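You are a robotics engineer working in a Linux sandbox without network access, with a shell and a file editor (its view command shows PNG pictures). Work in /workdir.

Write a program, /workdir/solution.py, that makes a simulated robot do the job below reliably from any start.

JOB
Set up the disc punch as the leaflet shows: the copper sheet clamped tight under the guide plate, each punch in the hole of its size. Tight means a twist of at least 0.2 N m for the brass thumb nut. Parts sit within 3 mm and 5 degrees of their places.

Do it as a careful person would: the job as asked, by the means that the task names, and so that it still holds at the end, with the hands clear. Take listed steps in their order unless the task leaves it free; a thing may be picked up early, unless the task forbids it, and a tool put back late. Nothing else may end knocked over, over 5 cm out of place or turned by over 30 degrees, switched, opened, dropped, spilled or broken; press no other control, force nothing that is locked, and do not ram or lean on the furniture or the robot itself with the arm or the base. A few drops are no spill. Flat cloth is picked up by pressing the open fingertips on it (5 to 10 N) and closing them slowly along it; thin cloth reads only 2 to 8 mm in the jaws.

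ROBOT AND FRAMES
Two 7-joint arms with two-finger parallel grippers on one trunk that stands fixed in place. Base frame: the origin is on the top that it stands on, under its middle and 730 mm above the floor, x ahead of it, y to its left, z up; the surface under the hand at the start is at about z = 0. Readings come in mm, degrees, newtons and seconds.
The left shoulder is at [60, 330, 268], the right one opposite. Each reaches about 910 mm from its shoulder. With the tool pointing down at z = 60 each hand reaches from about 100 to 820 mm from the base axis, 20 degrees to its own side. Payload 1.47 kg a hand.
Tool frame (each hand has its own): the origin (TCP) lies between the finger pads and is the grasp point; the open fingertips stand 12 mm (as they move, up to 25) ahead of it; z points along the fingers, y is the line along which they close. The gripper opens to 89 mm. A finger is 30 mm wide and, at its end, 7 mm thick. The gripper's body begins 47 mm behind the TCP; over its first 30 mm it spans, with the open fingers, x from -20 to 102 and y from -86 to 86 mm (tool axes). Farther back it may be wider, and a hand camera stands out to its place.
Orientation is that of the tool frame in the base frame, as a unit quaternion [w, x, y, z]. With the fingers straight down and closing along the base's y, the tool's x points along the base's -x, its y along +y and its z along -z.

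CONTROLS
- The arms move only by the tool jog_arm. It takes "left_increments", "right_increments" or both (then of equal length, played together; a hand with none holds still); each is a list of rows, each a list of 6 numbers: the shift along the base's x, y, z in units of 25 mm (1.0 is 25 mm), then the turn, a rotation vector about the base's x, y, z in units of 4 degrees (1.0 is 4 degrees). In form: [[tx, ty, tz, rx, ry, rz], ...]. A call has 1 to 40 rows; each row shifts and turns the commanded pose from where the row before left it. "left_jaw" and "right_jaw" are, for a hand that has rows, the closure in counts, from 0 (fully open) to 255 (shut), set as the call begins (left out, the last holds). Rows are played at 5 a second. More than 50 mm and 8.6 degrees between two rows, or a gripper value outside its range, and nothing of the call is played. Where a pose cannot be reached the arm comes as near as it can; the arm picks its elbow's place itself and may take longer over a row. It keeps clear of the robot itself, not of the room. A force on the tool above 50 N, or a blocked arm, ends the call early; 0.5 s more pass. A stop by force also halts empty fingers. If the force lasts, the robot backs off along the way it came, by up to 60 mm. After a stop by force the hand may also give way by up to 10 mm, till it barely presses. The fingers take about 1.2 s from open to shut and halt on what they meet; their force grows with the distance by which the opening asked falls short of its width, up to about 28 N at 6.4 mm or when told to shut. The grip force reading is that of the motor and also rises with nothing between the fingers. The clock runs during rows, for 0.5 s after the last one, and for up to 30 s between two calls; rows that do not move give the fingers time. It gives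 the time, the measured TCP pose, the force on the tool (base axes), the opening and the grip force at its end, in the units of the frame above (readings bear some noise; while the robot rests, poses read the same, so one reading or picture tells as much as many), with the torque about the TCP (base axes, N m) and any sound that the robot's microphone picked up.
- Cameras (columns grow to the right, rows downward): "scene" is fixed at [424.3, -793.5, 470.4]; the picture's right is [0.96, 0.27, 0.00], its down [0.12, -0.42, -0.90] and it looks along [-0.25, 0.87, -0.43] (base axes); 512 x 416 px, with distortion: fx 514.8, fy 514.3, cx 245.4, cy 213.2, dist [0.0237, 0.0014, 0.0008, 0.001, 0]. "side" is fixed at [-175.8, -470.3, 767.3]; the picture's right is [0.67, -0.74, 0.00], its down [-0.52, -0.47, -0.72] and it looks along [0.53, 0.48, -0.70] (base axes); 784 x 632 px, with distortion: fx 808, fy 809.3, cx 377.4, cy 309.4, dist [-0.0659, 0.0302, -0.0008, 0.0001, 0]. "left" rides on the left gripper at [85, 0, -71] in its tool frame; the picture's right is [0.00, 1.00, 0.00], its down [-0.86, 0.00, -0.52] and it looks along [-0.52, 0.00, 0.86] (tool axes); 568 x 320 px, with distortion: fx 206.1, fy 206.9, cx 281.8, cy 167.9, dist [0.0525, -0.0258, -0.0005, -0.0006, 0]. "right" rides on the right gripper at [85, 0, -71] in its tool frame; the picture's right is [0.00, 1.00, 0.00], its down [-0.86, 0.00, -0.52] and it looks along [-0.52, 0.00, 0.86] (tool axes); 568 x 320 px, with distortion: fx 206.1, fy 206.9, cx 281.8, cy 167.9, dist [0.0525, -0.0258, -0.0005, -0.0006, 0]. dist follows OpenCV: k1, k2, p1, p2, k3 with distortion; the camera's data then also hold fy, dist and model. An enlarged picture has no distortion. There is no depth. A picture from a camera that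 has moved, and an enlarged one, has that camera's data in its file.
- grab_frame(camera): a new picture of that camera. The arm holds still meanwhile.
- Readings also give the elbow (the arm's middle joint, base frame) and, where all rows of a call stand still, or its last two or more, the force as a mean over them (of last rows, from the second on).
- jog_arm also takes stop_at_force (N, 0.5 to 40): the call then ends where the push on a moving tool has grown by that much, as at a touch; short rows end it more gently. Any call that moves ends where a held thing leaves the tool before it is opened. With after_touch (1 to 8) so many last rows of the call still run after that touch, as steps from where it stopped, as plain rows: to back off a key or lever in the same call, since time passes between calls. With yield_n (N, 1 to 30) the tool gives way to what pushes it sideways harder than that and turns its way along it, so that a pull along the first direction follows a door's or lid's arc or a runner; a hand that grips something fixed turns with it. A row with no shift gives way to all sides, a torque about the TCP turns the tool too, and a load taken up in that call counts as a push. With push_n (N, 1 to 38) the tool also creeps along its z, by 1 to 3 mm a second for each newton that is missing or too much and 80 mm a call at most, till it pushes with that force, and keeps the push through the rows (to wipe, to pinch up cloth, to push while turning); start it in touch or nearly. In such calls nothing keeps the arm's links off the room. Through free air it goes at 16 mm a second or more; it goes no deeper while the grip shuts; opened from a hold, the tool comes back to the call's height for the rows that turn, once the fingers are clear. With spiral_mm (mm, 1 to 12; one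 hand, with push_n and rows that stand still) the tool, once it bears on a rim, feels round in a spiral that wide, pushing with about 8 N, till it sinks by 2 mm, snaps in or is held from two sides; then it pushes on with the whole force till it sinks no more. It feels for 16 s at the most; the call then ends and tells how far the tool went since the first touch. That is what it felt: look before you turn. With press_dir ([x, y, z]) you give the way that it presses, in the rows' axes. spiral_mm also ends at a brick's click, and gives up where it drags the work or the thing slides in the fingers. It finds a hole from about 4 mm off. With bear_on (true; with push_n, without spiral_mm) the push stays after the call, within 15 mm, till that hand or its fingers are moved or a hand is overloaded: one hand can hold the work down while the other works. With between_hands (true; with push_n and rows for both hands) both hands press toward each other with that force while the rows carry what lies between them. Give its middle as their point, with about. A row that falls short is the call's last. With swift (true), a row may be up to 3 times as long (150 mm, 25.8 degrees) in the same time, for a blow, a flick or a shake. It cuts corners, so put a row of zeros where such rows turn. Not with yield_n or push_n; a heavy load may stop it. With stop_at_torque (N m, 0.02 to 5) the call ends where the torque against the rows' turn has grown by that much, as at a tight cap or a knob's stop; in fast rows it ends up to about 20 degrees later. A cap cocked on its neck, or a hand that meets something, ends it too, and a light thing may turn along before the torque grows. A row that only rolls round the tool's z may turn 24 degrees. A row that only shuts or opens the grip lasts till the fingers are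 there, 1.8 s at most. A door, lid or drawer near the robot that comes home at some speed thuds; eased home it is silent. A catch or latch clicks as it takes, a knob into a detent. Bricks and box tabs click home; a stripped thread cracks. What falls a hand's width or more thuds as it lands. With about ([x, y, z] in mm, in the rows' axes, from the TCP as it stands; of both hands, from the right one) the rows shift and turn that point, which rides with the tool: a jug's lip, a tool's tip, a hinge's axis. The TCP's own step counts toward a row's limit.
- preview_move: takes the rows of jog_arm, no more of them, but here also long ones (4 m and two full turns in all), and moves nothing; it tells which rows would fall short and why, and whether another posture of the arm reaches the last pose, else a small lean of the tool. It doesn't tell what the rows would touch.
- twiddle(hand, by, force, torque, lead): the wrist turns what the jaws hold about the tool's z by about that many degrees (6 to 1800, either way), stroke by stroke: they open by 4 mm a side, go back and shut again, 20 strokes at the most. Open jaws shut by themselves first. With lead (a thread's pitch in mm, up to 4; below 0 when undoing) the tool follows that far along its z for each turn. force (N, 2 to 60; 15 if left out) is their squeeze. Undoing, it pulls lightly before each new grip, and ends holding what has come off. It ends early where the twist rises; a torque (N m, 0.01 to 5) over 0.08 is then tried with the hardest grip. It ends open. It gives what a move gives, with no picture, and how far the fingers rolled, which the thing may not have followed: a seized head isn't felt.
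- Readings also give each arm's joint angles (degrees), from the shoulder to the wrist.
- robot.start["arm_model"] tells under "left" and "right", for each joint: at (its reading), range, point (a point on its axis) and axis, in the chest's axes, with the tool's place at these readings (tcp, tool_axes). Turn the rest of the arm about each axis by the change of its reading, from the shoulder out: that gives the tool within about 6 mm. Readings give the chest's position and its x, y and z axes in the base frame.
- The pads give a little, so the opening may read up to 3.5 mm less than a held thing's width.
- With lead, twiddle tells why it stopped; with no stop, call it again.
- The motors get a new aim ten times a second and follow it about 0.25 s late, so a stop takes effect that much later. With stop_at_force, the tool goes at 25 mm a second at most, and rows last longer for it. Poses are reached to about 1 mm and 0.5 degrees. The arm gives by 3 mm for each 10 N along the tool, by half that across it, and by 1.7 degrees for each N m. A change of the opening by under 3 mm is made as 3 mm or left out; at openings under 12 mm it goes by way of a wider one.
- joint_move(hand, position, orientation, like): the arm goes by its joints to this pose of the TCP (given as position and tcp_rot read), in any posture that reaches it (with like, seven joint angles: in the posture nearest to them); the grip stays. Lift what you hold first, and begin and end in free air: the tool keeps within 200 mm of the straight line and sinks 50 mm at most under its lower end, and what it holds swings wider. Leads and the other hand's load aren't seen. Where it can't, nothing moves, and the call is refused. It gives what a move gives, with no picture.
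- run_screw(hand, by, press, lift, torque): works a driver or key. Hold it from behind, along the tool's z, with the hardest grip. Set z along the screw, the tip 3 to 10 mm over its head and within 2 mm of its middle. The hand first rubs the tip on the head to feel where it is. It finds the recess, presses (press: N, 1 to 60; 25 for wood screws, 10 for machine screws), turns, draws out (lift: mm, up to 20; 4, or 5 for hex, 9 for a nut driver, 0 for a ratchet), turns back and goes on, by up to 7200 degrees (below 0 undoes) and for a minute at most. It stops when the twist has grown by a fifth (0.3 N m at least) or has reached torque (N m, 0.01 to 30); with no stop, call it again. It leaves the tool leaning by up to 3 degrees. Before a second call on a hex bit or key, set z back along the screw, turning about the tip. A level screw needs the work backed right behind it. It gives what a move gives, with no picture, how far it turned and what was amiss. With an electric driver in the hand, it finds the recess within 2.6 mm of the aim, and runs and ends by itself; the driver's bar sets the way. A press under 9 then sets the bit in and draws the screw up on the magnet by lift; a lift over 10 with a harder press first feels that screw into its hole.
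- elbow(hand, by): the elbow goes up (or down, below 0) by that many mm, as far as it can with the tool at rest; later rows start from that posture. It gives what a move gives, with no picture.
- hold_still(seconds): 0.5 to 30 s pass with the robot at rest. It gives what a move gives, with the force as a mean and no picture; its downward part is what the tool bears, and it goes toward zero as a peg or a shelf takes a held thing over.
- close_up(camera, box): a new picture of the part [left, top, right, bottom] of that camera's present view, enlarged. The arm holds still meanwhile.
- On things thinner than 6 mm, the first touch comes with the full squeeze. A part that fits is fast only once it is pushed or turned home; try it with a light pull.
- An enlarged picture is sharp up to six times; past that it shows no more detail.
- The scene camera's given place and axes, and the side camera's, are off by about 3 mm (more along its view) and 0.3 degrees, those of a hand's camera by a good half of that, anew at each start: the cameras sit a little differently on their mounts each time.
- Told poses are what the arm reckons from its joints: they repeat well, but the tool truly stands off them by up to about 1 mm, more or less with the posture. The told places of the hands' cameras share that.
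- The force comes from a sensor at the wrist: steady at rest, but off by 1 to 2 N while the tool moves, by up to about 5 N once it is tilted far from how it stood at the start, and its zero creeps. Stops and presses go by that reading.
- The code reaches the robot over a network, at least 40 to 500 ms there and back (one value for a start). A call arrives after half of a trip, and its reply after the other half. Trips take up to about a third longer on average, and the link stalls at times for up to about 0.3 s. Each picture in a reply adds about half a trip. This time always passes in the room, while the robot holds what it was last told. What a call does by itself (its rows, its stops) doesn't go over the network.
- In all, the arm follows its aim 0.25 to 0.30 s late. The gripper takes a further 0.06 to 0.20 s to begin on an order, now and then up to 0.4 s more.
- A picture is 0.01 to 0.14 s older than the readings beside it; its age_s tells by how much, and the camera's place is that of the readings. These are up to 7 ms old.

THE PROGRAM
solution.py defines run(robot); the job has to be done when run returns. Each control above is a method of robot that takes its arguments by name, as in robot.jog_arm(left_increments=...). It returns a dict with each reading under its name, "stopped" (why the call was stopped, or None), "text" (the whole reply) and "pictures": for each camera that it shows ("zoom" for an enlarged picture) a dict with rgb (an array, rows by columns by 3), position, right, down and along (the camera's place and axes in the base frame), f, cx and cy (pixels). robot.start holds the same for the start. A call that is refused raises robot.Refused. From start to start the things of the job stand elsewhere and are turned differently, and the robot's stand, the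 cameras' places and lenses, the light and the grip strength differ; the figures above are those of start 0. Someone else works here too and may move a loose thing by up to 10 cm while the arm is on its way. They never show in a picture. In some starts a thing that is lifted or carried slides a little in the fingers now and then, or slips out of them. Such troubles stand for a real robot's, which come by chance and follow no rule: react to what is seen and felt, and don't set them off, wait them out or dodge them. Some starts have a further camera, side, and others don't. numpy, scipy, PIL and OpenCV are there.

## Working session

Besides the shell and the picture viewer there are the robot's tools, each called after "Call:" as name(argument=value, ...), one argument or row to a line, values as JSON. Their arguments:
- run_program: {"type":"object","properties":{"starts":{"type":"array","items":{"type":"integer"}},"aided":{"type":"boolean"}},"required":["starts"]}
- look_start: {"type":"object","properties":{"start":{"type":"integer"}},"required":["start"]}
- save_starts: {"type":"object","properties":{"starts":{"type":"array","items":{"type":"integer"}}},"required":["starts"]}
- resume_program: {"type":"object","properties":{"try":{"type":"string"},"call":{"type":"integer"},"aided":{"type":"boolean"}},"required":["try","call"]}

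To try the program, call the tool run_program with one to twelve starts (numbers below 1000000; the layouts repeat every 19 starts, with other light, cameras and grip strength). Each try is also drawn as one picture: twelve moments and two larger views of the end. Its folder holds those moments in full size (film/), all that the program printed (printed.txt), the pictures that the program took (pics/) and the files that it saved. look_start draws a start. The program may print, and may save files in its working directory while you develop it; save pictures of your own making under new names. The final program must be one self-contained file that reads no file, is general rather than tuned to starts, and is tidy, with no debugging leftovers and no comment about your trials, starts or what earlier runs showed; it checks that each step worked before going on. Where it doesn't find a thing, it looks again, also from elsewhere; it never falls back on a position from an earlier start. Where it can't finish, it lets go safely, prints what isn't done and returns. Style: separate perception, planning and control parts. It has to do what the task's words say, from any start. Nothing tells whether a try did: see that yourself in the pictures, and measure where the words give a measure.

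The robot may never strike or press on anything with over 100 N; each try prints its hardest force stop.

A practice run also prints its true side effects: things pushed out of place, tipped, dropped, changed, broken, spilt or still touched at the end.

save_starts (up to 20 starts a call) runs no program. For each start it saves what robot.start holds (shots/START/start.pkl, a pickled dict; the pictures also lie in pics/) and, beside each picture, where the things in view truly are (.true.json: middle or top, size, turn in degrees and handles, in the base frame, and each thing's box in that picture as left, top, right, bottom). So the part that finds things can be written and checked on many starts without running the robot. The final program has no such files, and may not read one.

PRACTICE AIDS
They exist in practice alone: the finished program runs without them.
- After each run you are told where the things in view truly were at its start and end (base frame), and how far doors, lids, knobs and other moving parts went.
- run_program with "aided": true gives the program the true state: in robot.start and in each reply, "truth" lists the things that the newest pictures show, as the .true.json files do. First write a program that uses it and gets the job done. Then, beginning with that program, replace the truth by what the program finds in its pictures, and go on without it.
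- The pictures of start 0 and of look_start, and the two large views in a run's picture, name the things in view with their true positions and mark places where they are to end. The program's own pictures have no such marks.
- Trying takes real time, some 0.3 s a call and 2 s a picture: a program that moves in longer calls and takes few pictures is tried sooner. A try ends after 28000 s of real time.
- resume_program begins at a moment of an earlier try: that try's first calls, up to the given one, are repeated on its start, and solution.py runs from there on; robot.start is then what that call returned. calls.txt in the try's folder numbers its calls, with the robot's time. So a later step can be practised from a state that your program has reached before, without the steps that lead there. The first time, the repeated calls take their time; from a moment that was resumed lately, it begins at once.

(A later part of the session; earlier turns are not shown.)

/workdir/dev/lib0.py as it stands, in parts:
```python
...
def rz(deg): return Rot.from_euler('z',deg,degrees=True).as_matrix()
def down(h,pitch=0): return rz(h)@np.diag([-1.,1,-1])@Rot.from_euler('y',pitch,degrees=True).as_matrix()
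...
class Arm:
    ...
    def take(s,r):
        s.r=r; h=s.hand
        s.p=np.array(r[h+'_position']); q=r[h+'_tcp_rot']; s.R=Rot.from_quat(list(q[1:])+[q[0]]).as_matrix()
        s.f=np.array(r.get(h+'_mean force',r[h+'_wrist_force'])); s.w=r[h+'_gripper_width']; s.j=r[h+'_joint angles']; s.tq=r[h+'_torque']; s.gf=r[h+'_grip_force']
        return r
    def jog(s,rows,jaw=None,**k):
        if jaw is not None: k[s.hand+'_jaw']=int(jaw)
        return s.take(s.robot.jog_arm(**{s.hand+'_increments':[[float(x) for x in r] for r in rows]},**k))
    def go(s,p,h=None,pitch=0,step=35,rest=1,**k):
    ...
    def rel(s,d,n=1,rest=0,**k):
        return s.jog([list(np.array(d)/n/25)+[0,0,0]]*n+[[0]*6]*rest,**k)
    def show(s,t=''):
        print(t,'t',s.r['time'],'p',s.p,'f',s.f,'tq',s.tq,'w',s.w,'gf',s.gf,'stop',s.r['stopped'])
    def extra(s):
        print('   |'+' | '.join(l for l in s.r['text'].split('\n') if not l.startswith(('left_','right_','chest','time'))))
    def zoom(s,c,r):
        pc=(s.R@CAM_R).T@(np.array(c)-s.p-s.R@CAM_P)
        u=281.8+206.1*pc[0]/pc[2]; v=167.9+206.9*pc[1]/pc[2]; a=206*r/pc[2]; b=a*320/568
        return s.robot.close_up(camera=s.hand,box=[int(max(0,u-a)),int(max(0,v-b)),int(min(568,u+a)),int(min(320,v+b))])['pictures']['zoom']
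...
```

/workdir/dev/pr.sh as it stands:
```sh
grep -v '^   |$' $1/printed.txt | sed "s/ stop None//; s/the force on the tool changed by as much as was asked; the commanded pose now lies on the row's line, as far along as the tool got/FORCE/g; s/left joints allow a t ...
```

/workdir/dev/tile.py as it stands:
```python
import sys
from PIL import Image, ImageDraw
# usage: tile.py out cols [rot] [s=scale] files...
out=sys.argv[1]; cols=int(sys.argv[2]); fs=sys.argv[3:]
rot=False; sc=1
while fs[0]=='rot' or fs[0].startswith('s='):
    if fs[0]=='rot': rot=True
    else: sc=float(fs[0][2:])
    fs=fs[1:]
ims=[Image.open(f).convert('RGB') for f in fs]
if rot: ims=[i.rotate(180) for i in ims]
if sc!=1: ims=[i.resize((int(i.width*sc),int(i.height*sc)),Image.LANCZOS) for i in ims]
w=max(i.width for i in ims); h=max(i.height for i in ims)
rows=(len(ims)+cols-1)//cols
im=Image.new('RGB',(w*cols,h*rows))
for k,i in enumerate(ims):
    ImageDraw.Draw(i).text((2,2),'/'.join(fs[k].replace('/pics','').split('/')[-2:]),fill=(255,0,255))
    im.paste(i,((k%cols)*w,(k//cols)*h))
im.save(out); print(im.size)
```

View /workdir/v/a.png

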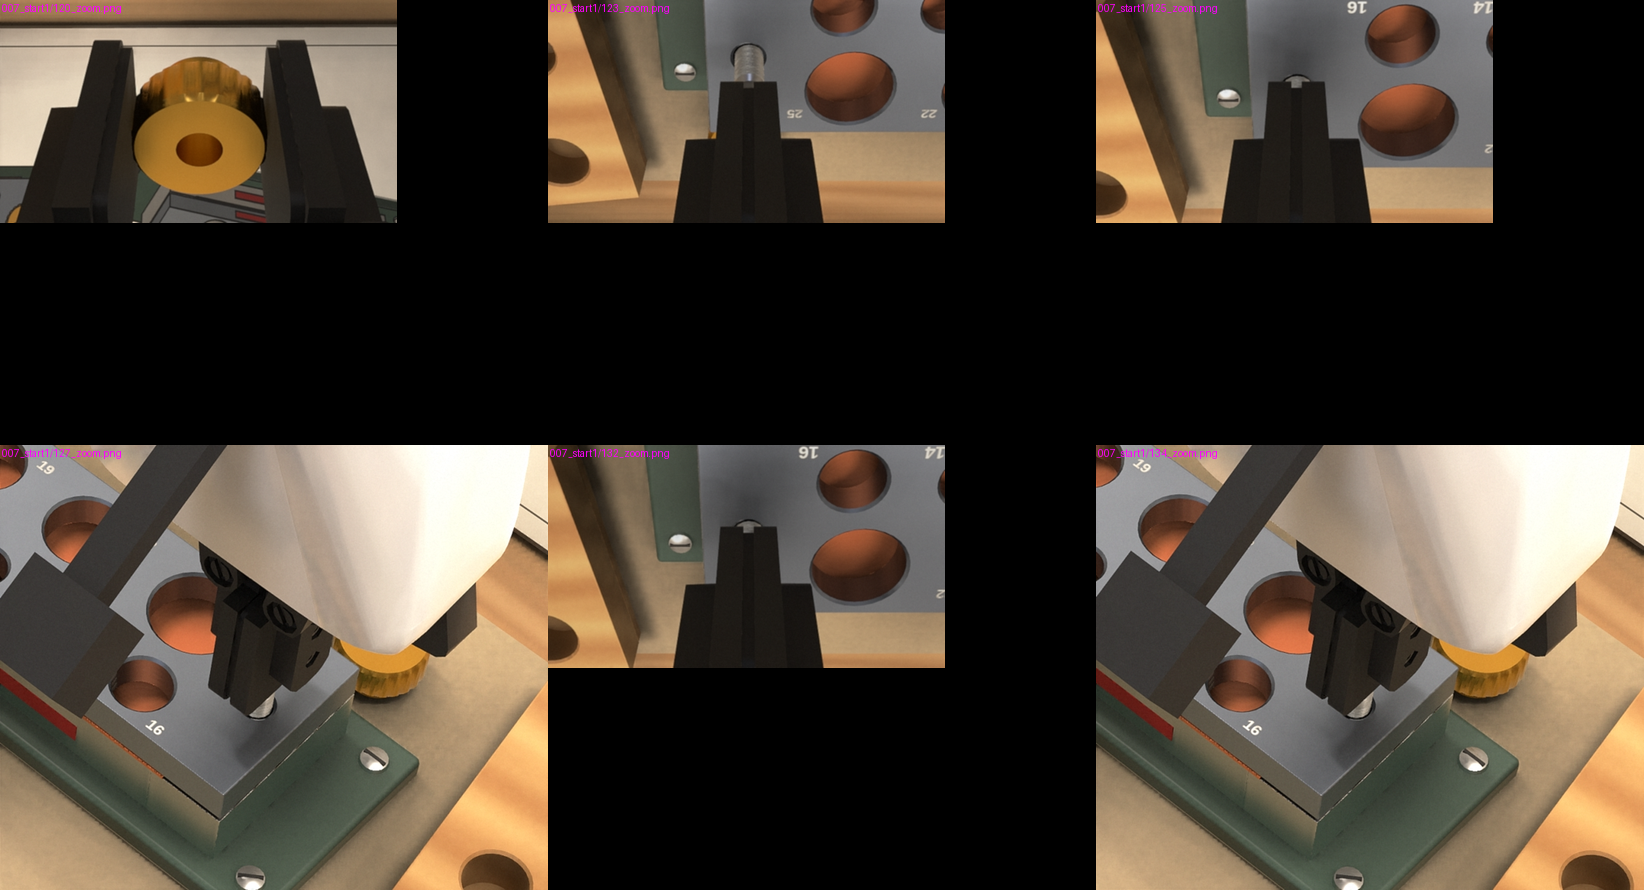

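```bash
cd /workdir
tail -1 runs/007_start1/calls.txt; cat dev/lib0.py - > solution.py <<'E'
def run(robot):
    L=Arm(robot,'left'); R=Arm(robot,'right')
    J=lambda w:int(round(255*(1-w/88.8)))
    def T(*n):
        o=[(t['name'][:9],t['centre'],t['yaw'],t['tilt'],t['foot_top_z']) for t in robot.grab_frame(camera='side')['truth'] if t['name'].startswith(n)]; print(o); return o
    L.go([318.4,-113.7,170])
    R.go([400,-520,280])
    for name,d,x,y,u,v,err,off in (('twenty-five',25,211,-55,36,11.5,(0,0),0),('twenty-two',22,253,-241,-3,11.5,(1,0),0),('nineteen',19,190,-101,-38,11.5,(1.5,1.5),0),('sixteen',16,195,-148,40.5,-16,(0,0),5),('fourteen',14,339,-258,12,-16,(0,0),5),('ten',10,334,-222,-40.5,-16,(-2,0),5),('twelve',12,344,-294,-15,-16,(0,0),5)):
        z0=5 if d<15 else 0; D=20 if d>16 else 14
        h=8 if d<15 else 0
        o=-off*np.array([np.cos(np.radians(h)),np.sin(np.radians(h)),0])
        L.go(o+[x-.4,y+.6,170],h,jaw=J(d+10))
        L.go(o+[x-.4,y+.6,120+z0]); L.zoom([x,y,40+z0],60)
        L.go(o+[x-.4,y+.6,85+z0-D]); L.jog([[0]*6]*2,jaw=255); L.show('grip '+name)
        L.go(o+[x-.4,y+.6,185],rest=3); L.show('lift')
        if L.w>5: L.zoom(L.p-[0,0,35],65)
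        tx,ty=318.2+v+err[0]-off,-48.1-u+err[1]
        if L.w>5: L.go([tx,ty,185],0); L.show('carry')
        if L.w>5: L.go([tx,ty,38+85-D+4],rest=3); L.show('over')
        if L.w<5: T(name); continue
        L.zoom(L.p-[0,0,40],65)
        L.rel([0,0,-18],n=18,stop_at_force=8); L.show('touch'); print('   depth',38+85-D-L.p[2])
        if 38+85-D-L.p[2]<8:
            L.jog([[0]*6]*3,push_n=10,spiral_mm=4); L.show('spiral'); L.extra(); print('   depth',38+85-D-L.p[2])
        L.jog([[0]*6]*2,jaw=J(d+4)); L.show('open')
        L.rel([0,0,25],n=4); L.go([tx,ty,170]); T(name)
    print('.'*600)
E
```

```text
111 282.7 s close_up
```

Call:
resume_program(
  try="007_start1",
  call=108,
  aided=true,
)

```text
start 1: the program ran to its end; ended at 491 s after 101 calls; force stops 0; side effects: none; picture: runs/008_start1/film.png
truly, at the start (base frame, mm): copper sheet middle [279.0, 186.0, 17.0], turned -88.0 degrees; guide plate middle [379.0, 189.0, 21.0], turned -88.0 degrees; ten millimetre punch middle [334.0, -222.0, 35.0], turned -82.0 degrees; twelve millimetre punch middle [344.0, -294.0, 35.0], turned -82.0 degrees; fourteen millimetre punch middle [339.0, -258.0, 35.0], turned -82.0 degrees; sixteen millimetre punch middle [195.0, -148.0, 30.0], turned 14.0 degrees; nineteen millimetre punch middle [190.0, -101.0, 30.0], turned -153.0 degrees; twenty-two millimetre punch middle [253.0, -241.0, 30.0], turned -147.0 degrees; twenty-five millimetre punch middle [211.0, -55.0, 30.0], turned 80.0 degrees; brass thumb nut middle [226.0, 41.0, 9.0], turned 95.0 degrees; brass thumb nut middle [397.0, -117.0, 9.0], turned 32.0 degrees; punch stand middle [360.0, -237.0, 10.0], turned -82.0 degrees; punch leaflet middle [532.0, -48.0, 133.0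], turned -90.0 degrees; blue t-shirt middle [288.0, -548.0, 27.0], its own corners (two of the hem, then the upper outer ends) [[337.0, -493.0, 39.0], [338.0, -644.0, 6.0], [192.0, -563.0, 5.0], [320.0, -474.0, 31.0]], the middle of its top edge [333.0, -482.0, 6.0], 25% lying open; plate rest middle [329.0, 188.0, 8.0], turned -88.0 degrees; shirt tray middle [190.0, -556.0, 20.0], turned -90.0 degrees
truly, at the end (base frame, mm): copper sheet middle [318.0, -48.0, 27.0], turned -90.0 degrees; guide plate middle [318.0, -49.0, 33.0], turned -90.0 degrees; ten millimetre punch middle [302.0, -8.0, 57.0], turned -91.0 degrees; twelve millimetre punch middle [335.0, -267.0, 26.0], turned -164.0 degrees; fourteen millimetre punch middle [302.0, -61.0, 57.0], turned -90.0 degrees; sixteen millimetre punch middle [302.0, -89.0, 57.0], turned 13.0 degrees; nineteen millimetre punch middle [330.0, -11.0, 57.0], turned -153.0 degrees; twenty-two millimetre punch middle [330.0, -46.0, 57.0], turned -147.0 degrees; twenty-five millimetre punch middle [330.0, -85.0, 57.0], turned 80.0 degrees; brass thumb nut middle [318.0, 18.0, 47.0], turned 12.0 degrees; brass thumb nut middle [318.0, -114.0, 51.0], turned 143.0 degrees; punch stand middle [360.0, -236.0, 10.0], turned -83.0 degrees; blue t-shirt middle [288.0, -548.0, 27.0], its own corners (two of the hem, then the upper outer ends) [[337.0, -493.0, 39.0], [338.0, -644.0, 6.0], [192.0, -563.0, 5.0], [320.0, -474.0, 31.0]], the middle of its top edge [333.0, -482.0, 6.0], 25% lying open; punch leaflet middle [532.0, -48.0, 133.0], turned -90.0 degrees; shirt tray middle [190.0, -556.0, 20.0], turned -90.0 degrees; purple t-shirt middle [97.0, -565.0, 24.0], its own corners (two of the hem, then the upper outer ends) [[52.0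, -543.0, 5.0], [84.0, -547.0, 6.0], [35.0, -534.0, 7.0], [127.0, -619.0, 5.0]], the middle of its top edge [104.0, -496.0, 6.0], 28% lying open
.4 p [297.2 -59.9 184. ] f [ 0.4  0.2 -0.8] tq [-0.01, 0.05, -0.01] w 13.9 gf 27.6 stop None
over t 451.4 p [297.1 -61.2 112.9] f [ 0.5   0.11 -0.78] tq [0.01, 0.07, -0.01] w 13.9 gf 28.1 stop None
touch t 456.1 p [296.6 -60.5  98.3] f [0.5 0.9 1. ] tq [-0.02, 0.04, 0.0] w 13.9 gf 27.9 stop stopped in row 18 (left hand): the force on the tool changed by as much as was asked; the commanded pose now lies on the row's line, as far along as the tool got
   depth 10.700000000000003
open t 457.3 p [296.7 -60.5  98.2] f [0.45 0.68 0.38] tq [-0.01, 0.1, -0.01] w 18.0 gf 0.0 stop None
[('fourteen ', [302.0, -61.0, 57.0], -90.0, 0, [27.0, 87.0])]
grip ten t 466.7 p [ 328.4 -222.3   76.8] f [0.54 0.06 0.11] tq [-0.01, 0.07, -0.01] w 9.9 gf 27.5 stop None
lift t 468.9 p [ 328.6 -221.8  184.7] f [ 0.47  0.2  -0.4 ] tq [-0.02, 0.05, -0.01] w 9.9 gf 28.1 stop None
carry t 471.4 p [295.1  -7.6 185.1] f [ 0.2  0.3 -0.3] tq [-0.04, 0.02, -0.01] w 9.9 gf 27.9 stop None
over t 473.5 p [295.6  -7.7 113.1] f [ 0.26  0.3  -0.39] tq [-0.04, 0.03, -0.01] w 9.9 gf 27.9 stop None
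touch t 477.9 p [296.1  -8.2  98.8] f [0.7 0.8 1.1] tq [-0.02, 0.08, -0.01] w 9.9 gf 27.8 stop stopped in row 18 (left hand): the force on the tool changed by as much as was asked; the commanded pose now lies on the row's line, as far along as the tool got
   depth 10.200000000000003
open t 479.2 p [295.3  -7.9  98.7] f [0.47 0.52 0.28] tq [-0.06, 0.05, -0.01] w 13.6 gf 0.2 stop None
[('ten milli', [302.0, -8.0, 57.0], -91.0, 0, [27.0, 87.0])]
grip twelve t 489.2 p [ 338.6 -294.    76.1] f [0.53 0.19 0.12] tq [-0.03, 0.06, -0.01] w 11.9 gf 28.4 stop None
lift t 490.6 p [ 338.4 -294.4  182.9] f [ 0.5  0.2 -0.1] tq [-0.03, 0.08, -0.01] w 0.0 gf 22.8 stop stopped in row 5 (left hand): the held thing left the tool; the commanded pose is now the measured one
[('twelve mi', [335.0, -267.0, 26.0], -164.0, 90, [19.0, 33.0])]
........................................................................................................................................................................................................................................................................................................................................................................................................................................................................................................................................................................................................................
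```

```bash
cd /workdir; sh dev/pr.sh runs/008_start1 400; P=runs/008_start1/pics; ls $P/*zoom.png | xargs python3 dev/tile.py v/a.png 6 s=0.5
```

```text
grip twenty-five t 353.9 p [210.7 -54.2 64.8] f [ 0.19 0.54 -0.27] tq [-0.07, 0.03, -0.01] w 24.9 gf 27.6
lift t 356.1 p [210.2 -54.3 184.5] f [ 0.19 0.22 -2.2 ] tq [-0.03, 0.03, 0.0] w 24.9 gf 28.3
carry t 358.0 p [330.4 -83.5 184.6] f [ 0.2 0.3 -2.5] tq [-0.03, 0.02, -0.01] w 24.9 gf 27.9
over t 360.0 p [329.2 -84.5 107.2] f [ 0.34 0.16 -2.31] tq [-0.02, 0.06, 0.0] w 24.9 gf 28.5
touch t 364.6 p [328.9 -84.2 92.3] f [ 0.4 0.3 -2. ] tq [-0.02, 0.07, 0.0] w 24.9 gf 27.6 stop stopped in row 18 (left hand): FORCE
 depth 10.700000000000003
open t 366.0 p [328.9 -84.2 92.2] f [ 0.18 0.32 -0.37] tq [-0.02, 0.01, 0.0] w 29.3 gf 0.1
[('twenty-fi', [330.0, -84.0, 57.0], 80.0, 0, [27.0, 87.0])]
grip twenty-two t 375.5 p [ 252.4 -240.6 65.1] f [0.2 0.16 0.11] tq [-0.04, 0.02, -0.01] w 22.0 gf 27.4
lift t 377.7 p [ 251.9 -240.2 184.7] f [ 0.07 0.15 -1.95] tq [-0.03, 0.0, 0.0] w 22.0 gf 28.0
carry t 380.2 p [331.5 -44.6 185. ] f [ 0.4 0. -2. ] tq [0.0, 0.05, -0.01] w 22.0 gf 28.1
over t 382.2 p [330.6 -45.3 107.1] f [ 0.25 0.09 -1.85] tq [-0.01, 0.05, 0.0] w 22.0 gf 27.7
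touch t 384.7 p [330.2 -45.6 102.4] f [ 0.1 0.2 -1.9] tq [-0.02, 0.0, -0.01] w 22.0 gf 28.1 stop stopped in row 9 (left hand): FORCE
 depth 0.5999999999999943
spiral t 387.4 p [329.2 -44.7 92.2] f [-1.13 1.39 4.32] tq [-0.06, 0.01, 0.0] w 22.0 gf 28.3 stop stopped in row 3 (left hand): it sank and bears again, or is held from two sides; the commanded pose is now the measured one
 |turn: [90.0, -300.0] | the left tool went since the first touch: [-0.2, 0.9, -9.7] | stopped in row 3 (left hand): it sank and bears again, or is held from two sides; the commanded pose is now the measured one
 depth 10.799999999999997
open t 389.0 p [329.3 -44.7 92.3] f [ 0.15 0.66 -0.39] tq [-0.06, 0.0, 0.0] w 26.1 gf 0.1
[('twenty-tw', [330.0, -46.0, 57.0], -147.0, 0, [27.0, 87.0])]
grip nineteen t 398.2 p [ 189.6 -100.2 64.6] f [0.26 0.14 0.05] tq [-0.02, 0.05, 0.0] w 18.8 gf 27.7
lift t 400.4 p [ 189.1 -100.4 185.4] f [ 0.49 0.2 -1.51] tq [-0.03, 0.05, -0.01] w 18.8 gf 27.8
carry t 402.5 p [330.8 -8.2 184.7] f [ 0.4 0.1 -1.6] tq [-0.01, 0.05, -0.01] w 18.8 gf 27.7
over t 404.5 p [331.7 -9.2 106.8] f [ 0.29 0.05 -1.35] tq [0.01, 0.03, 0.0] w 18.8 gf 28.1
touch t 407.1 p [331.9 -9.3 102.9] f [0.6 0.6 0.6] tq [-0.02, 0.09, 0.0] w 18.8 gf 27.7 stop stopped in row 9 (left hand): FORCE
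 depth 0.09999999999999432
spiral t 412.4 p [329. -9.5 91.7] f [-0.39 0.89 5.38] tq [-0.02, 0.06, -0.01] w 18.8 gf 27.5 stop stopped in row 3 (left hand): it sank and bears again, or is held from two sides; the commanded pose is now the measured one
 |turn: [90.0, -300.0] | the left tool went since the first touch: [-2.8, 0.4, -11.1] | stopped in row 3 (left hand): it sank and bears again, or is held from two sides; the commanded pose is now the measured one
 depth 11.299999999999997
open t 413.6 p [329. -9.4 91.6] f [ 0.42 0.66 -0.19] tq [-0.05, 0.06, -0.01] w 23.2 gf 0.0
[('nineteen ', [330.0, -11.0, 57.0], -153.0, 0, [27.0, 87.0])]
grip sixteen t 423.1 p [ 189.5 -146.6 70.6] f [0.84 0.1 0.13] tq [0.0, 0.07, -0.01] w 15.9 gf 27.7
lift t 425.3 p [ 190.1 -147.8 185.1] f [ 0.63 0.28 -1.04] tq [-0.04, 0.1, -0.01] w 15.9 gf 27.7
carry t 427.3 p [296.7 -88.5 184.9] f [ 0.5 0.2 -0.8] tq [-0.03, 0.08, -0.01] w 15.9 gf 27.6
over t 429.3 p [297.3 -88.4 113.3] f [ 0.26 0.14 -0.97] tq [-0.04, 0.05, 0.0] w 15.9 gf 27.7
touch t 433.6 p [297.7 -88.7 97.5] f [-0.4 1.5 4.3] tq [0.12, 0.08, 0.0] w 15.9 gf 27.6
 depth 11.5
open t 435.5 p [297.7 -88.6 97.5] f [0.47 0.19 0.04] tq [-0.02, 0.07, 0.0] w 20.0 gf 0.0
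[('sixteen m', [302.0, -89.0, 57.0], 14.0, 0, [27.0, 87.0])]
grip fourteen t 444.9 p [ 333.4 -258.3 76.3] f [ 0.3 0.38 -0.3 ] tq [-0.05, 0.03, -0.01] w 13.9 gf 27.9
lift t 447.1 p [ 333.7 -257.5 185.3] f [ 0.66 0.24 -0.85] tq [-0.02, 0.1, -0.01] w 13.9 gf 27.5
carry t 449.4 p [297.2 -59.9 184. ] f [ 0.4 0.2 -0.8] tq [-0.01, 0.05, -0.01] w 13.9 gf 27.6
over t 451.4 p [297.1 -61.2 112.9] f [ 0.5 0.11 -0.78] tq [0.01, 0.07, -0.01] w 13.9 gf 28.1
touch t 456.1 p [296.6 -60.5 98.3] f [0.5 0.9 1. ] tq [-0.02, 0.04, 0.0] w 13.9 gf 27.9 stop stopped in row 18 (left hand): FORCE
 depth 10.700000000000003
open t 457.3 p [296.7 -60.5 98.2] f [0.45 0.68 0.38] tq [-0.01, 0.1, -0.01] w 18.0 gf 0.0
[('fourteen ', [302.0, -61.0, 57.0], -90.0, 0, [27.0, 87.0])]
grip ten t 466.7 p [ 328.4 -222.3 76.8] f [0.54 0.06 0.11] tq [-0.01, 0.07, -0.01] w 9.9 gf 27.5
lift t 468.9 p [ 328.6 -221.8 184.7] f [ 0.47 0.2 -0.4 ] tq [-0.02, 0.05, -0.01] w 9.9 gf 28.1
carry t 471.4 p [295.1 -7.6 185.1] f [ 0.2 0.3 -0.3] tq [-0.04, 0.02, -0.01] w 9.9 gf 27.9
over t 473.5 p [295.6 -7.7 113.1] f [ 0.26 0.3 -0.39] tq [-0.04, 0.03, -0.01] w 9.9 gf 27.9
touch t 477.9 p [296.1 -8.2 98.8] f [0.7 0.8 1.1] tq [-0.02, 0.08, -0.01] w 9.9 gf 27.8 stop stopped in row 18 (left hand): FORCE
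 depth 10.200000000000003
open t 479.2 p [295.3 -7.9 98.7] f [0.47 0.52 0.28] tq [-0.06, 0.05, -0.01] w 13.6 gf 0.2
[('ten milli', [302.0, -8.0, 57.0], -91.0, 0, [27.0, 87.0])]
grip twelve t 489.2 p [ 338.6 -294. 76.1] f [0.53 0.19 0.12] tq [-0.03, 0.06, -0.01] w 11.9 gf 28.4
lift t 490.6 p [ 338.4 -294.4 182.9] f [ 0.5 0.2 -0.1] tq [-0.03, 0.08, -0.01] w 0.0 gf 22.8 stop stopped in row 5 (left hand): the held thing left the tool; the commanded pose is now the measured one
[('twelve mi', [335.0, -267.0, 26.0], -164.0, 90, [19.0, 33.0])]
................................................................................................................................................................................................................................................................................................................................................................................................................
(1704, 636)
```

View /workdir/v/a.png

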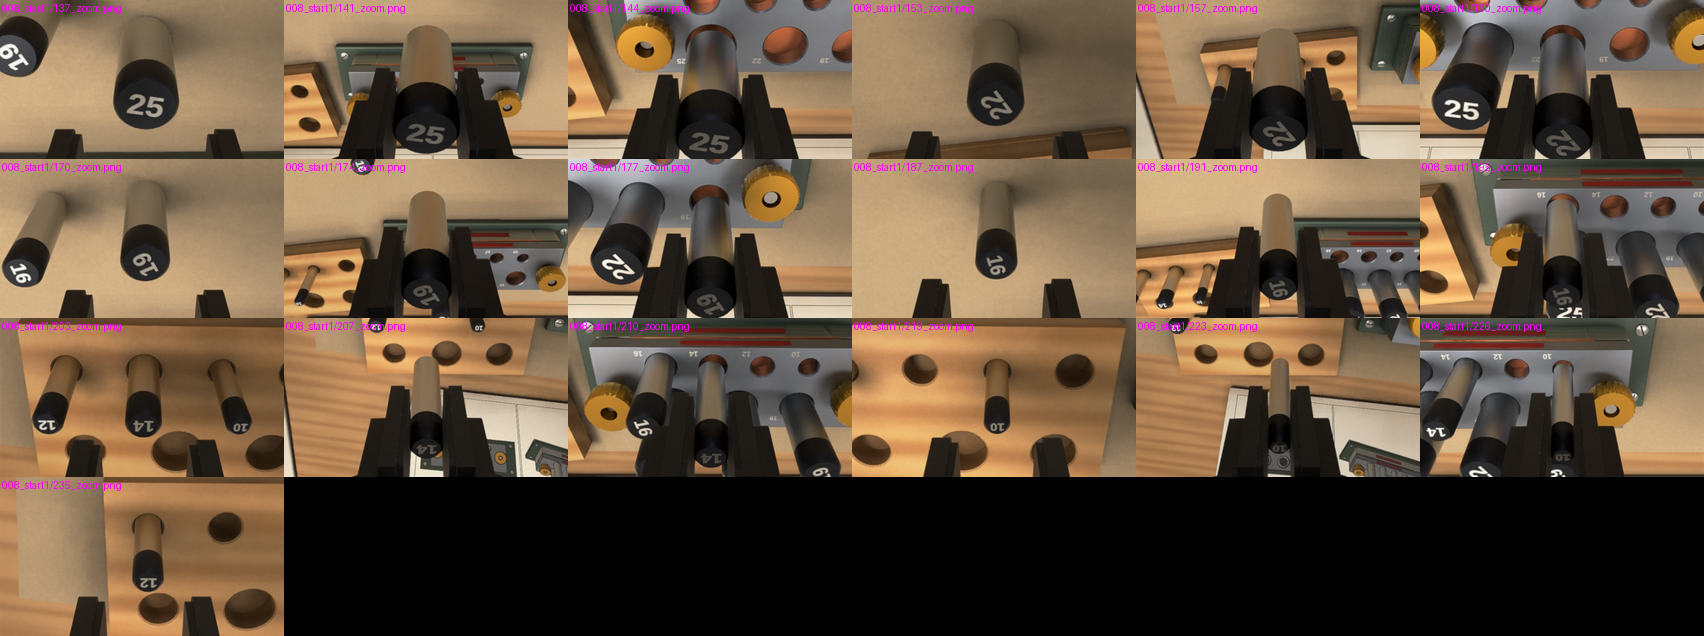

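```bash
cd /workdir
cat dev/lib0.py - > solution.py <<'E'
def run(robot):
    L=Arm(robot,'left'); R=Arm(robot,'right')
    SH={'left':np.array([60,330.]),'right':np.array([60,-330.])}
    def polar(a,p):
        d=np.array(p[:2])-SH[a.hand]; return np.hypot(*d),np.degrees(np.arctan2(d[1],d[0]))
    def path(a,p,h,zt):
        r0,d0=polar(a,a.p); r1,d1=polar(a,p)
        rho0=a.h-d0; j=180+a.j[6]*(1 if a.hand=='left' else -1); rho0+=360*round((j-rho0)/360)
        rho1=(h-d1)%360
        pts=[np.r_[a.p,rho0+d0]]
        for t in np.linspace(0,1,9)[1:]:
            r=r0+(r1-r0)*t; d=d0+(d1-d0)*t
            pts.append(np.r_[SH[a.hand]+r*np.array([np.cos(np.radians(d)),np.sin(np.radians(d))]),a.p[2]+(zt-a.p[2])*t,d+rho0+(rho1-rho0)*t])
        pts.append(np.r_[p,pts[-1][3]])
        return [[*(d[:3]/25),0,0,d[3]/4] for d in np.diff(pts,axis=0)]
    L.go([300,300,330],90); R.go([300,-450,330],-150)
    for a in (L,R):
        print(a.j,a.r[a.hand+'_elbow']); a.take(robot.elbow(hand=a.hand,by=150)); print(a.j,a.r[a.hand+'_elbow']); a.extra()
    robot.grab_frame(camera='scene'); robot.grab_frame(camera='side')
    import re
    seen=set()
    for p in ((39,-98,29),(71,73,29),(83,-131,29),(120,-261,71),(172,-446,65),(104,-183,65),(86,-71,65),(82,-203,65),(197,-302,65),(143,-276,65),(203,-285,76),(209,-357,76),(127,-246,65),(104,-28,65),(132,65,35),(184,202,35),(162,174,35)):
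        for a in (L,R):
            o=''
            for h in range(0,360,30):
                t=robot.preview_move(**{a.hand+'_increments':path(a,p,h,165 if p[2]>50 else 120)})['text']
                if 'every row' in t: o+=' ok '
                else:
                    o+=' '+('b' if 'body' in t else 'a' if 'other arm' in t else 's' if 'itself' in t else 'x')+re.search(r'rows? (\d+)',t).group(1)+('-' if 'no clear' in t or 'no posture' in t else '+')
                    k=re.sub(r'[-\d., ]+',' ',t)
                    if k not in seen: seen.add(k); print('   ',t)
            print(p,a.hand,int(polar(a,p)[0]),o)
    print('.'*600)
E
```

```text
(no output)
```

Call:
run_program(
  starts=[9],
  aided=true,
)

```text
start 9: the program ran to its end; ended at 91 s after 414 calls; force stops 0; side effects: none; picture: runs/009_start9/film.png
truly, at the start (base frame, mm): copper sheet middle [271.0, 152.0, 17.0], turned -67.0 degrees; guide plate middle [363.0, 190.0, 21.0], turned -67.0 degrees; ten millimetre punch middle [428.0, -271.0, 35.0], turned -81.0 degrees; twelve millimetre punch middle [439.0, -343.0, 35.0], turned -81.0 degrees; fourteen millimetre punch middle [433.0, -307.0, 35.0], turned -81.0 degrees; sixteen millimetre punch middle [304.0, -75.0, 30.0], turned -119.0 degrees; nineteen millimetre punch middle [335.0, -145.0, 30.0], turned -43.0 degrees; twenty-two millimetre punch middle [218.0, -127.0, 30.0], turned 14.0 degrees; twenty-five millimetre punch middle [478.0, -149.0, 30.0], turned 160.0 degrees; brass thumb nut middle [282.0, -27.0, 9.0], turned 41.0 degrees; brass thumb nut middle [461.0, 124.0, 9.0], turned 103.0 degrees; punch stand middle [454.0, -285.0, 10.0], turned -81.0 degrees; blue t-shirt middle [388.0, -548.0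, 27.0], its own corners (two of the hem, then the upper outer ends) [[437.0, -493.0, 39.0], [438.0, -644.0, 6.0], [292.0, -563.0, 5.0], [420.0, -474.0, 31.0]], the middle of its top edge [433.0, -482.0, 6.0], 25% lying open; plate rest middle [317.0, 171.0, 8.0], turned -67.0 degrees; punch leaflet middle [632.0, -48.0, 133.0], turned -90.0 degrees; shirt tray middle [290.0, -556.0, 20.0], turned -90.0 degrees
truly, at the end (base frame, mm): copper sheet middle [271.0, 152.0, 17.0], turned -67.0 degrees; guide plate middle [363.0, 190.0, 21.0], turned -67.0 degrees; ten millimetre punch middle [428.0, -271.0, 35.0], turned -81.0 degrees; twelve millimetre punch middle [439.0, -343.0, 35.0], turned -81.0 degrees; fourteen millimetre punch middle [433.0, -307.0, 35.0], turned -81.0 degrees; sixteen millimetre punch middle [304.0, -75.0, 30.0], turned -119.0 degrees; nineteen millimetre punch middle [335.0, -145.0, 30.0], turned -43.0 degrees; twenty-two millimetre punch middle [218.0, -127.0, 30.0], turned 14.0 degrees; twenty-five millimetre punch middle [478.0, -149.0, 30.0], turned 160.0 degrees; brass thumb nut middle [282.0, -27.0, 9.0], turned 41.0 degrees; brass thumb nut middle [461.0, 124.0, 9.0], turned 103.0 degrees; blue t-shirt middle [388.0, -548.0, 27.0], its own corners (two of the hem, then the upper outer ends) [[437.0, -493.0, 39.0], [438.0, -644.0, 6.0], [292.0, -563.0, 5.0], [420.0, -474.0, 31.0]], the middle of its top edge [433.0, -482.0, 6.0], 25% lying open; silver spacer bead middle [301.0, 348.0, 5.0], turned -90.0 degrees; green round bead middle [363.0, 352.0, 8.0], turned -90.0 degrees; black drum bead middle [300.0, 408.0, 7.0], turned -90.0 degrees; shirt tray middle [290.0, -556.0, 20.0], turned -90.0 degrees
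  b4- b4- b3- b4+ b4- b4- b4+ b4+ b4+ b4+ b4- b4-
(197, -302, 65) left 646  a6- a5- a5- a5- a5- a6- a5- a5- a5- a6- a5- a6-
(197, -302, 65) right 139  b5- b5+ b5- b6+ b5+ b5+ b5+ b5+ b6- b5+ b5- b5-
(143, -276, 65) left 611  a6- a5- a5- a5- a5- a6- a5- a5- a5- a5- a5- a5-
(143, -276, 65) right 99  b4- b4- b5- b4- b4- b5- b4- b4- b4- b4- b4- b6-
(203, -285, 76) left 631  a6- a5- a5- a5- a5- a6- a5- a5- a5- a6- a5- a6-
(203, -285, 76) right 149  b5- b5+ b5- b6+ b5+ b5+ b5+ b5+ b6- b5+ b5+ b5-
(209, -357, 76) left 702  a5- a5- a5- a5- a5- a5- a5- a5- a5- a5- a5- a5-
    right hand would fall short: row 9 (row 9: joint 2, 4 at its end (1 is at the shoulder); short by 6.0 mm and 0.0 degrees; another posture of the arm reaches the last pose)
(209, -357, 76) right 151  b5+ b5- b6+ x9+ x9+ b5+ b7+ b6- b6+ b6+ b6- b8-
(127, -246, 65) left 579  a6- a6- a5- a5- a5- a6- a6- a5- a5- a5- a5- a5-
(127, -246, 65) right 107  b4- b5- b5- b5- b5- b4- b5- b4- b4- b4- b4- b5-
(104, -28, 65) left 360  b9- ok  ok  ok  ok  ok  ok  ok  ok  ok  ok  ok 
(104, -28, 65) right 305  b4+ b5+ b4+ b5+ b5+ b5+ b5+ b5+ b5+ b4+ b5- b5+
(132, 65, 35) left 274  ok  ok  ok  ok  ok  ok  ok  ok  ok  ok  ok  ok 
(132, 65, 35) right 401  b4+ b5+ b4+ b5+ b5+ b5+ b5+ b5+ b5+ b5+ b5+ b5+
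    left hand would fall short: row 9 (row 9: the arm would meet the robot's body; short by 11.0 mm and 0.0 degrees; another posture of the arm reaches the last pose)
    left hand would fall short: row 9 (row 9: joint 4, 7 at its end (1 is at the shoulder); short by 65.0 mm and 0.0 degrees; another posture of the arm reaches the last pose)
(184, 202, 35) left 178  ok  ok  ok  ok  ok  ok  ok  b9+ b9+ b9+ x9+ ok 
(184, 202, 35) right 546  b6+ b6+ b5+ b6+ b6+ b6+ b6+ b6+ b6+ b6+ b6+ b6+
(162, 174, 35) left 186  ok  ok  ok  ok  ok  ok  ok  ok  b9+ x9+ b9+ ok 
(162, 174, 35) right 514  b5+ b5+ b5+ b5+ b5+ b5+ b5+ b5+ b5+ b5+ b5+ b5+
........................................................................................................................................................................................................................................................................................................................................................................................................................................................................................................................................................................................................................
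```

```bash
cd /workdir; head -c 5000 runs/009_start9/printed.txt; P=runs/009_start9/pics; ls $P/*.png | tail -2| xargs python3 dev/tile.py v/a.png 2
```

```text
[13.8, -46.9, -4.2, 137.9, -3.0, 89.0, -79.0] [-111.8, 376.0, 506.0]
[13.9, -46.9, -4.2, 137.9, -3.0, 89.0, -79.1] [-111.9, 375.9, 507.1]
   |left hand out of reach, approached as far as the arm can: row 1
[-157.4, -104.0, 21.3, 120.1, 55.5, 154.4, 175.4] [341.1, -233.9, 244.0]
[-157.3, -103.8, 21.5, 119.9, 55.3, 154.4, 175.3] [341.0, -233.0, 246.0]
   |right hand out of reach, approached as far as the arm can: row 1
    left hand would fall short: row 9 (row 9: the arm would meet the robot's body; short by 31.0 mm and 0.0 degrees; no clear posture reaches the last pose from here)
    left hand would fall short: row 8, 9 (row 8: the arm would meet the robot's body; short by 24.0 mm and 5.0 degrees; no clear posture reaches the last pose from here; it does with the tool turned by [13.0, 7.0, 0.0] degrees about the base axes)
(39, -98, 29) left 428  b9- b9- ok  ok  ok  ok  b9- b9- ok  ok  b8- ok 
    right hand would fall short: row 3, 4, 5, 6, 7, 8, 9 (row 3: the arm would meet the robot's body; short by 5.0 mm and 4.0 degrees; no clear posture reaches the last pose from here)
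    right hand would fall short: row 4, 5, 6, 7, 8, 9 (row 4: the arm would meet the robot's body; short by 44.0 mm and 42.0 degrees; another posture of the arm reaches the last pose)
    right hand would fall short: row 4, 5, 6, 7, 8, 9 (row 4: the arm would meet the robot's body; short by 47.0 mm and 24.0 degrees; no clear posture reaches the last pose from here; it does with the tool turned by [29.0, 7.0, 0.0] degrees about the base axes)
(39, -98, 29) right 232  b3- b4+ b3+ b4+ b4+ b4- b4- b4+ b4- b4- b4+ b4-
(71, 73, 29) left 257  ok  b8- b9- ok  b9- b9- ok  ok  ok  ok  b9- b9-
(71, 73, 29) right 403  b4- b5+ b4- b4- b4- b4+ b4+ b4+ b5- b4- b5- b5+
    left hand would fall short: row 6, 7 (row 6: the arm would meet the other arm; short by 35.0 mm and 2.0 degrees; another posture of the arm reaches the last pose)
(83, -131, 29) left 461  ok  ok  ok  ok  a6+ a6+ ok  ok  ok  ok  ok  ok 
(83, -131, 29) right 200  b3+ b4+ b3+ b4+ b4+ b4+ b4+ b4+ b4+ b4+ b4+ b4+
    left hand would fall short: row 6, 7, 8, 9 (row 6: the arm would meet the other arm; short by 94.0 mm and 12.0 degrees; no clear posture reaches the last pose from here)
    left hand would fall short: row 5, 6, 7, 8, 9 (row 5: the arm would meet the other arm; short by 26.0 mm and 5.0 degrees; no clear posture reaches the last pose from here; it does with the tool turned by [-29.0, -8.0, 0.0] degrees about the base axes)
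(120, -261, 71) left 594  a6- a6- a5- a5- a5- a5- a6- a5- a5- a5- a5- a5-
(120, -261, 71) right 91  b4- b5- b5- b4- b4- b4- b4- b4- b4- b4- b4- b4-
(172, -446, 65) left 784  a5- a5- a5- a5- a5- a5- a5- a5- a5- a5- a5- a5-
(172, -446, 65) right 161  b5+ b6+ b6+ b5+ b9+ b9+ b9+ b9+ b8+ b8- b8+ b5+
(104, -183, 65) left 514  a6+ a6+ a6- a6- a6+ a6+ a6+ a7- a6+ a6+ a8+ a6+
(104, -183, 65) right 153  b4- b5- b3+ b4+ b5+ b4+ b5+ b4+ b5+ b4+ b5+ b5+
(86, -71, 65) left 401  ok  ok  ok  ok  ok  ok  ok  ok  ok  ok  ok  b9-
(86, -71, 65) right 260  b4+ b5+ b4+ b4+ b4+ b4+ b5+ b4+ b5+ b4- b5+ b5+
(82, -203, 65) left 533  a6- a6+ a6- a5- a5+ a5- a6- a7- a6- a6+ a6+ a6-
(82, -203, 65) right 128  b4- b4- b3- b4+ b4- b4- b4+ b4+ b4+ b4+ b4- b4-
(197, -302, 65) left 646  a6- a5- a5- a5- a5- a6- a5- a5- a5- a6- a5- a6-
(197, -302, 65) right 139  b5- b5+ b5- b6+ b5+ b5+ b5+ b5+ b6- b5+ b5- b5-
(143, -276, 65) left 611  a6- a5- a5- a5- a5- a6- a5- a5- a5- a5- a5- a5-
(143, -276, 65) right 99  b4- b4- b5- b4- b4- b5- b4- b4- b4- b4- b4- b6-
(203, -285, 76) left 631  a6- a5- a5- a5- a5- a6- a5- a5- a5- a6- a5- a6-
(203, -285, 76) right 149  b5- b5+ b5- b6+ b5+ b5+ b5+ b5+ b6- b5+ b5+ b5-
(209, -357, 76) left 702  a5- a5- a5- a5- a5- a5- a5- a5- a5- a5- a5- a5-
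    right hand would fall short: row 9 (row 9: joint 2, 4 at its end (1 is at the shoulder); short by 6.0 mm and 0.0 degrees; another posture of the arm reaches the last pose)
(209, -357, 76) right 151  b5+ b5- b6+ x9+ x9+ b5+ b7+ b6- b6+ b6+ b6- b8-
(127, -246, 65) left 579  a6- a6- a5- a5- a5- a6- a6- a5- a5- a5- a5- a5-
(127, -246, 65) right 107  b4- b5- b5- b5- b5- b4- b5- b4- b4- b4- b4- b5-
(104, -28, 65) left 360  b9- ok  ok  ok  ok  ok  ok  ok  ok  ok  ok  ok 
(104, -28, 65) right 305  b4+ b5+ b4+ b5+ b5+ b5+ b5+ b5+ b5+ b4+ b5- b5+
(132, 65, 35) left 274  ok  ok  ok  ok  ok  ok  ok  ok  ok  ok  ok  ok 
(132, 65, 35) right 401  b4+ b5+ b4+ b5+ b5+ b5+ b5+ b5+ b5+ b5+ b5+ b5+
    left hand would fall short: row 9 (row 9: the arm would meet the robot's body; short by 11.0 mm and 0.0 degrees; another posture of the arm reaches the last pose)
    left hand would fall short: row 9 (row 9: joint 4, 7 at its end (1 is at the shoulder); short by 65.0 mm and 0.0 degrees; another posture of the arm reaches the last pose)
(184, 202, 35) left 178  ok  ok  ok  ok  ok  ok  ok  b9+ b9+ b9+ x9+ ok 
(184, 202, 35) right 546  b6+ b6+ b5+ b6+ b6+ b6+ b6+ b6+ b6+ b6+ b6+ b6+
(162, 174, 35) left 186  ok  ok  ok  ok  ok  ok  ok  ok  b9+ (1568, 632)
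```

View /workdir/v/a.png

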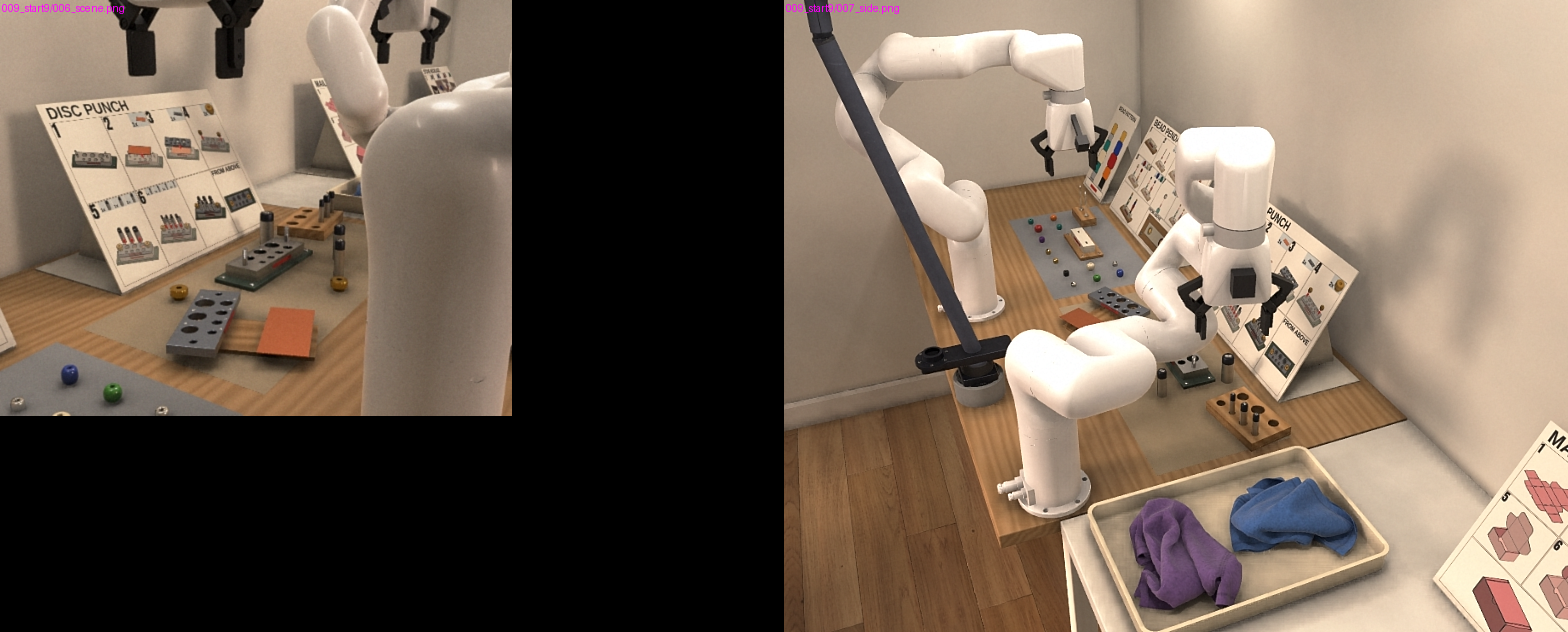

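```bash
cd /workdir
cat >> dev/lib0.py <<'E'
SH={'left':np.array([60,330.]),'right':np.array([60,-330.])}
def polar(a,p):
    d=np.array(p[:2])-SH[a.hand]; return np.hypot(*d),np.degrees(np.arctan2(d[1],d[0]))
def path(a,p,h,zt):
    r0,d0=polar(a,a.p); r1,d1=polar(a,p)
    rho0=a.h-d0; j=180+a.j[6]*(1 if a.hand=='left' else -1); rho0+=360*round((j-rho0)/360)
    rho1=(h-d1)%360
    pts=[np.r_[a.p,rho0+d0]]
    for t in np.linspace(0,1,9)[1:]:
        r=r0+(r1-r0)*t; d=d0+(d1-d0)*t
        pts.append(np.r_[SH[a.hand]+r*np.array([np.cos(np.radians(d)),np.sin(np.radians(d))]),a.p[2]+(zt-a.p[2])*t,d+rho0+(rho1-rho0)*t])
    pts.append(np.r_[p,pts[-1][3]])
    return [[*(d[:3]/25),0,0,d[3]/4] for d in np.diff(pts,axis=0)]
def jm(a,d,r,z,rho=180):
    s=1 if a.hand=='right' else -1
    q=Rot.from_matrix(down(d+rho)).as_quat()
    a.take(a.robot.joint_move(hand=a.hand,position=[*(SH[a.hand]+r*rz(d)[:2,0]),z],orientation=[q[3],*q[:3]],like=[s*d,-30,0,125,0,85,s*(180-rho)])); a.h=d+rho
    print(a.hand,a.r['time'],a.p,a.j,a.r['stopped'])
E
cat dev/lib0.py - > solution.py <<'E'
def run(robot):
    L=Arm(robot,'left'); R=Arm(robot,'right')
    for a in (L,R): a.go([*a.p[:2],380])
    import re
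    def test(a,P):
        for p in P:
            o=''
            for rho in range(15,360,30):
                t=robot.preview_move(**{a.hand+'_increments':path(a,p,rho+polar(a,p)[1],150 if p[2]>50 else 120)})['text']
                if 'every row' in t: o+=' ok'
                else: o+=' '+('b' if 'body' in t else 'a' if 'other arm' in t else 's' if 'itself' in t else 'x')+re.search(r'rows? (\d+)',t).group(1)+('' if 'no clear' in t or 'no posture' in t else '+')
            print(p[:2],a.hand[0],int(polar(a,p)[0]),o)
    jm(L,-35,380,380)
    for d in (-45,-90):
        jm(R,d,360,380)
        if d==-45: L.go([*L.p[:2],200])
        test(L,((120,-261,71),(104,-183,65),(82,-203,65),(197,-302,65),(143,-276,65),(209,-357,76),(127,-246,65),(172,-446,65)))
        robot.grab_frame(camera='side')
    L.go([*L.p[:2],380]); jm(L,45,360,380); jm(R,0,330,380); R.go([*R.p[:2],200])
    test(R,((120,-261,71),(172,-446,65),(104,-183,65),(82,-203,65),(197,-302,65),(143,-276,65),(203,-285,76),(209,-357,76),(127,-246,65),(193,-285,29),(83,-131,29),(39,-98,29)))
    print('.'*600)
E
```

```text
(no output)
```

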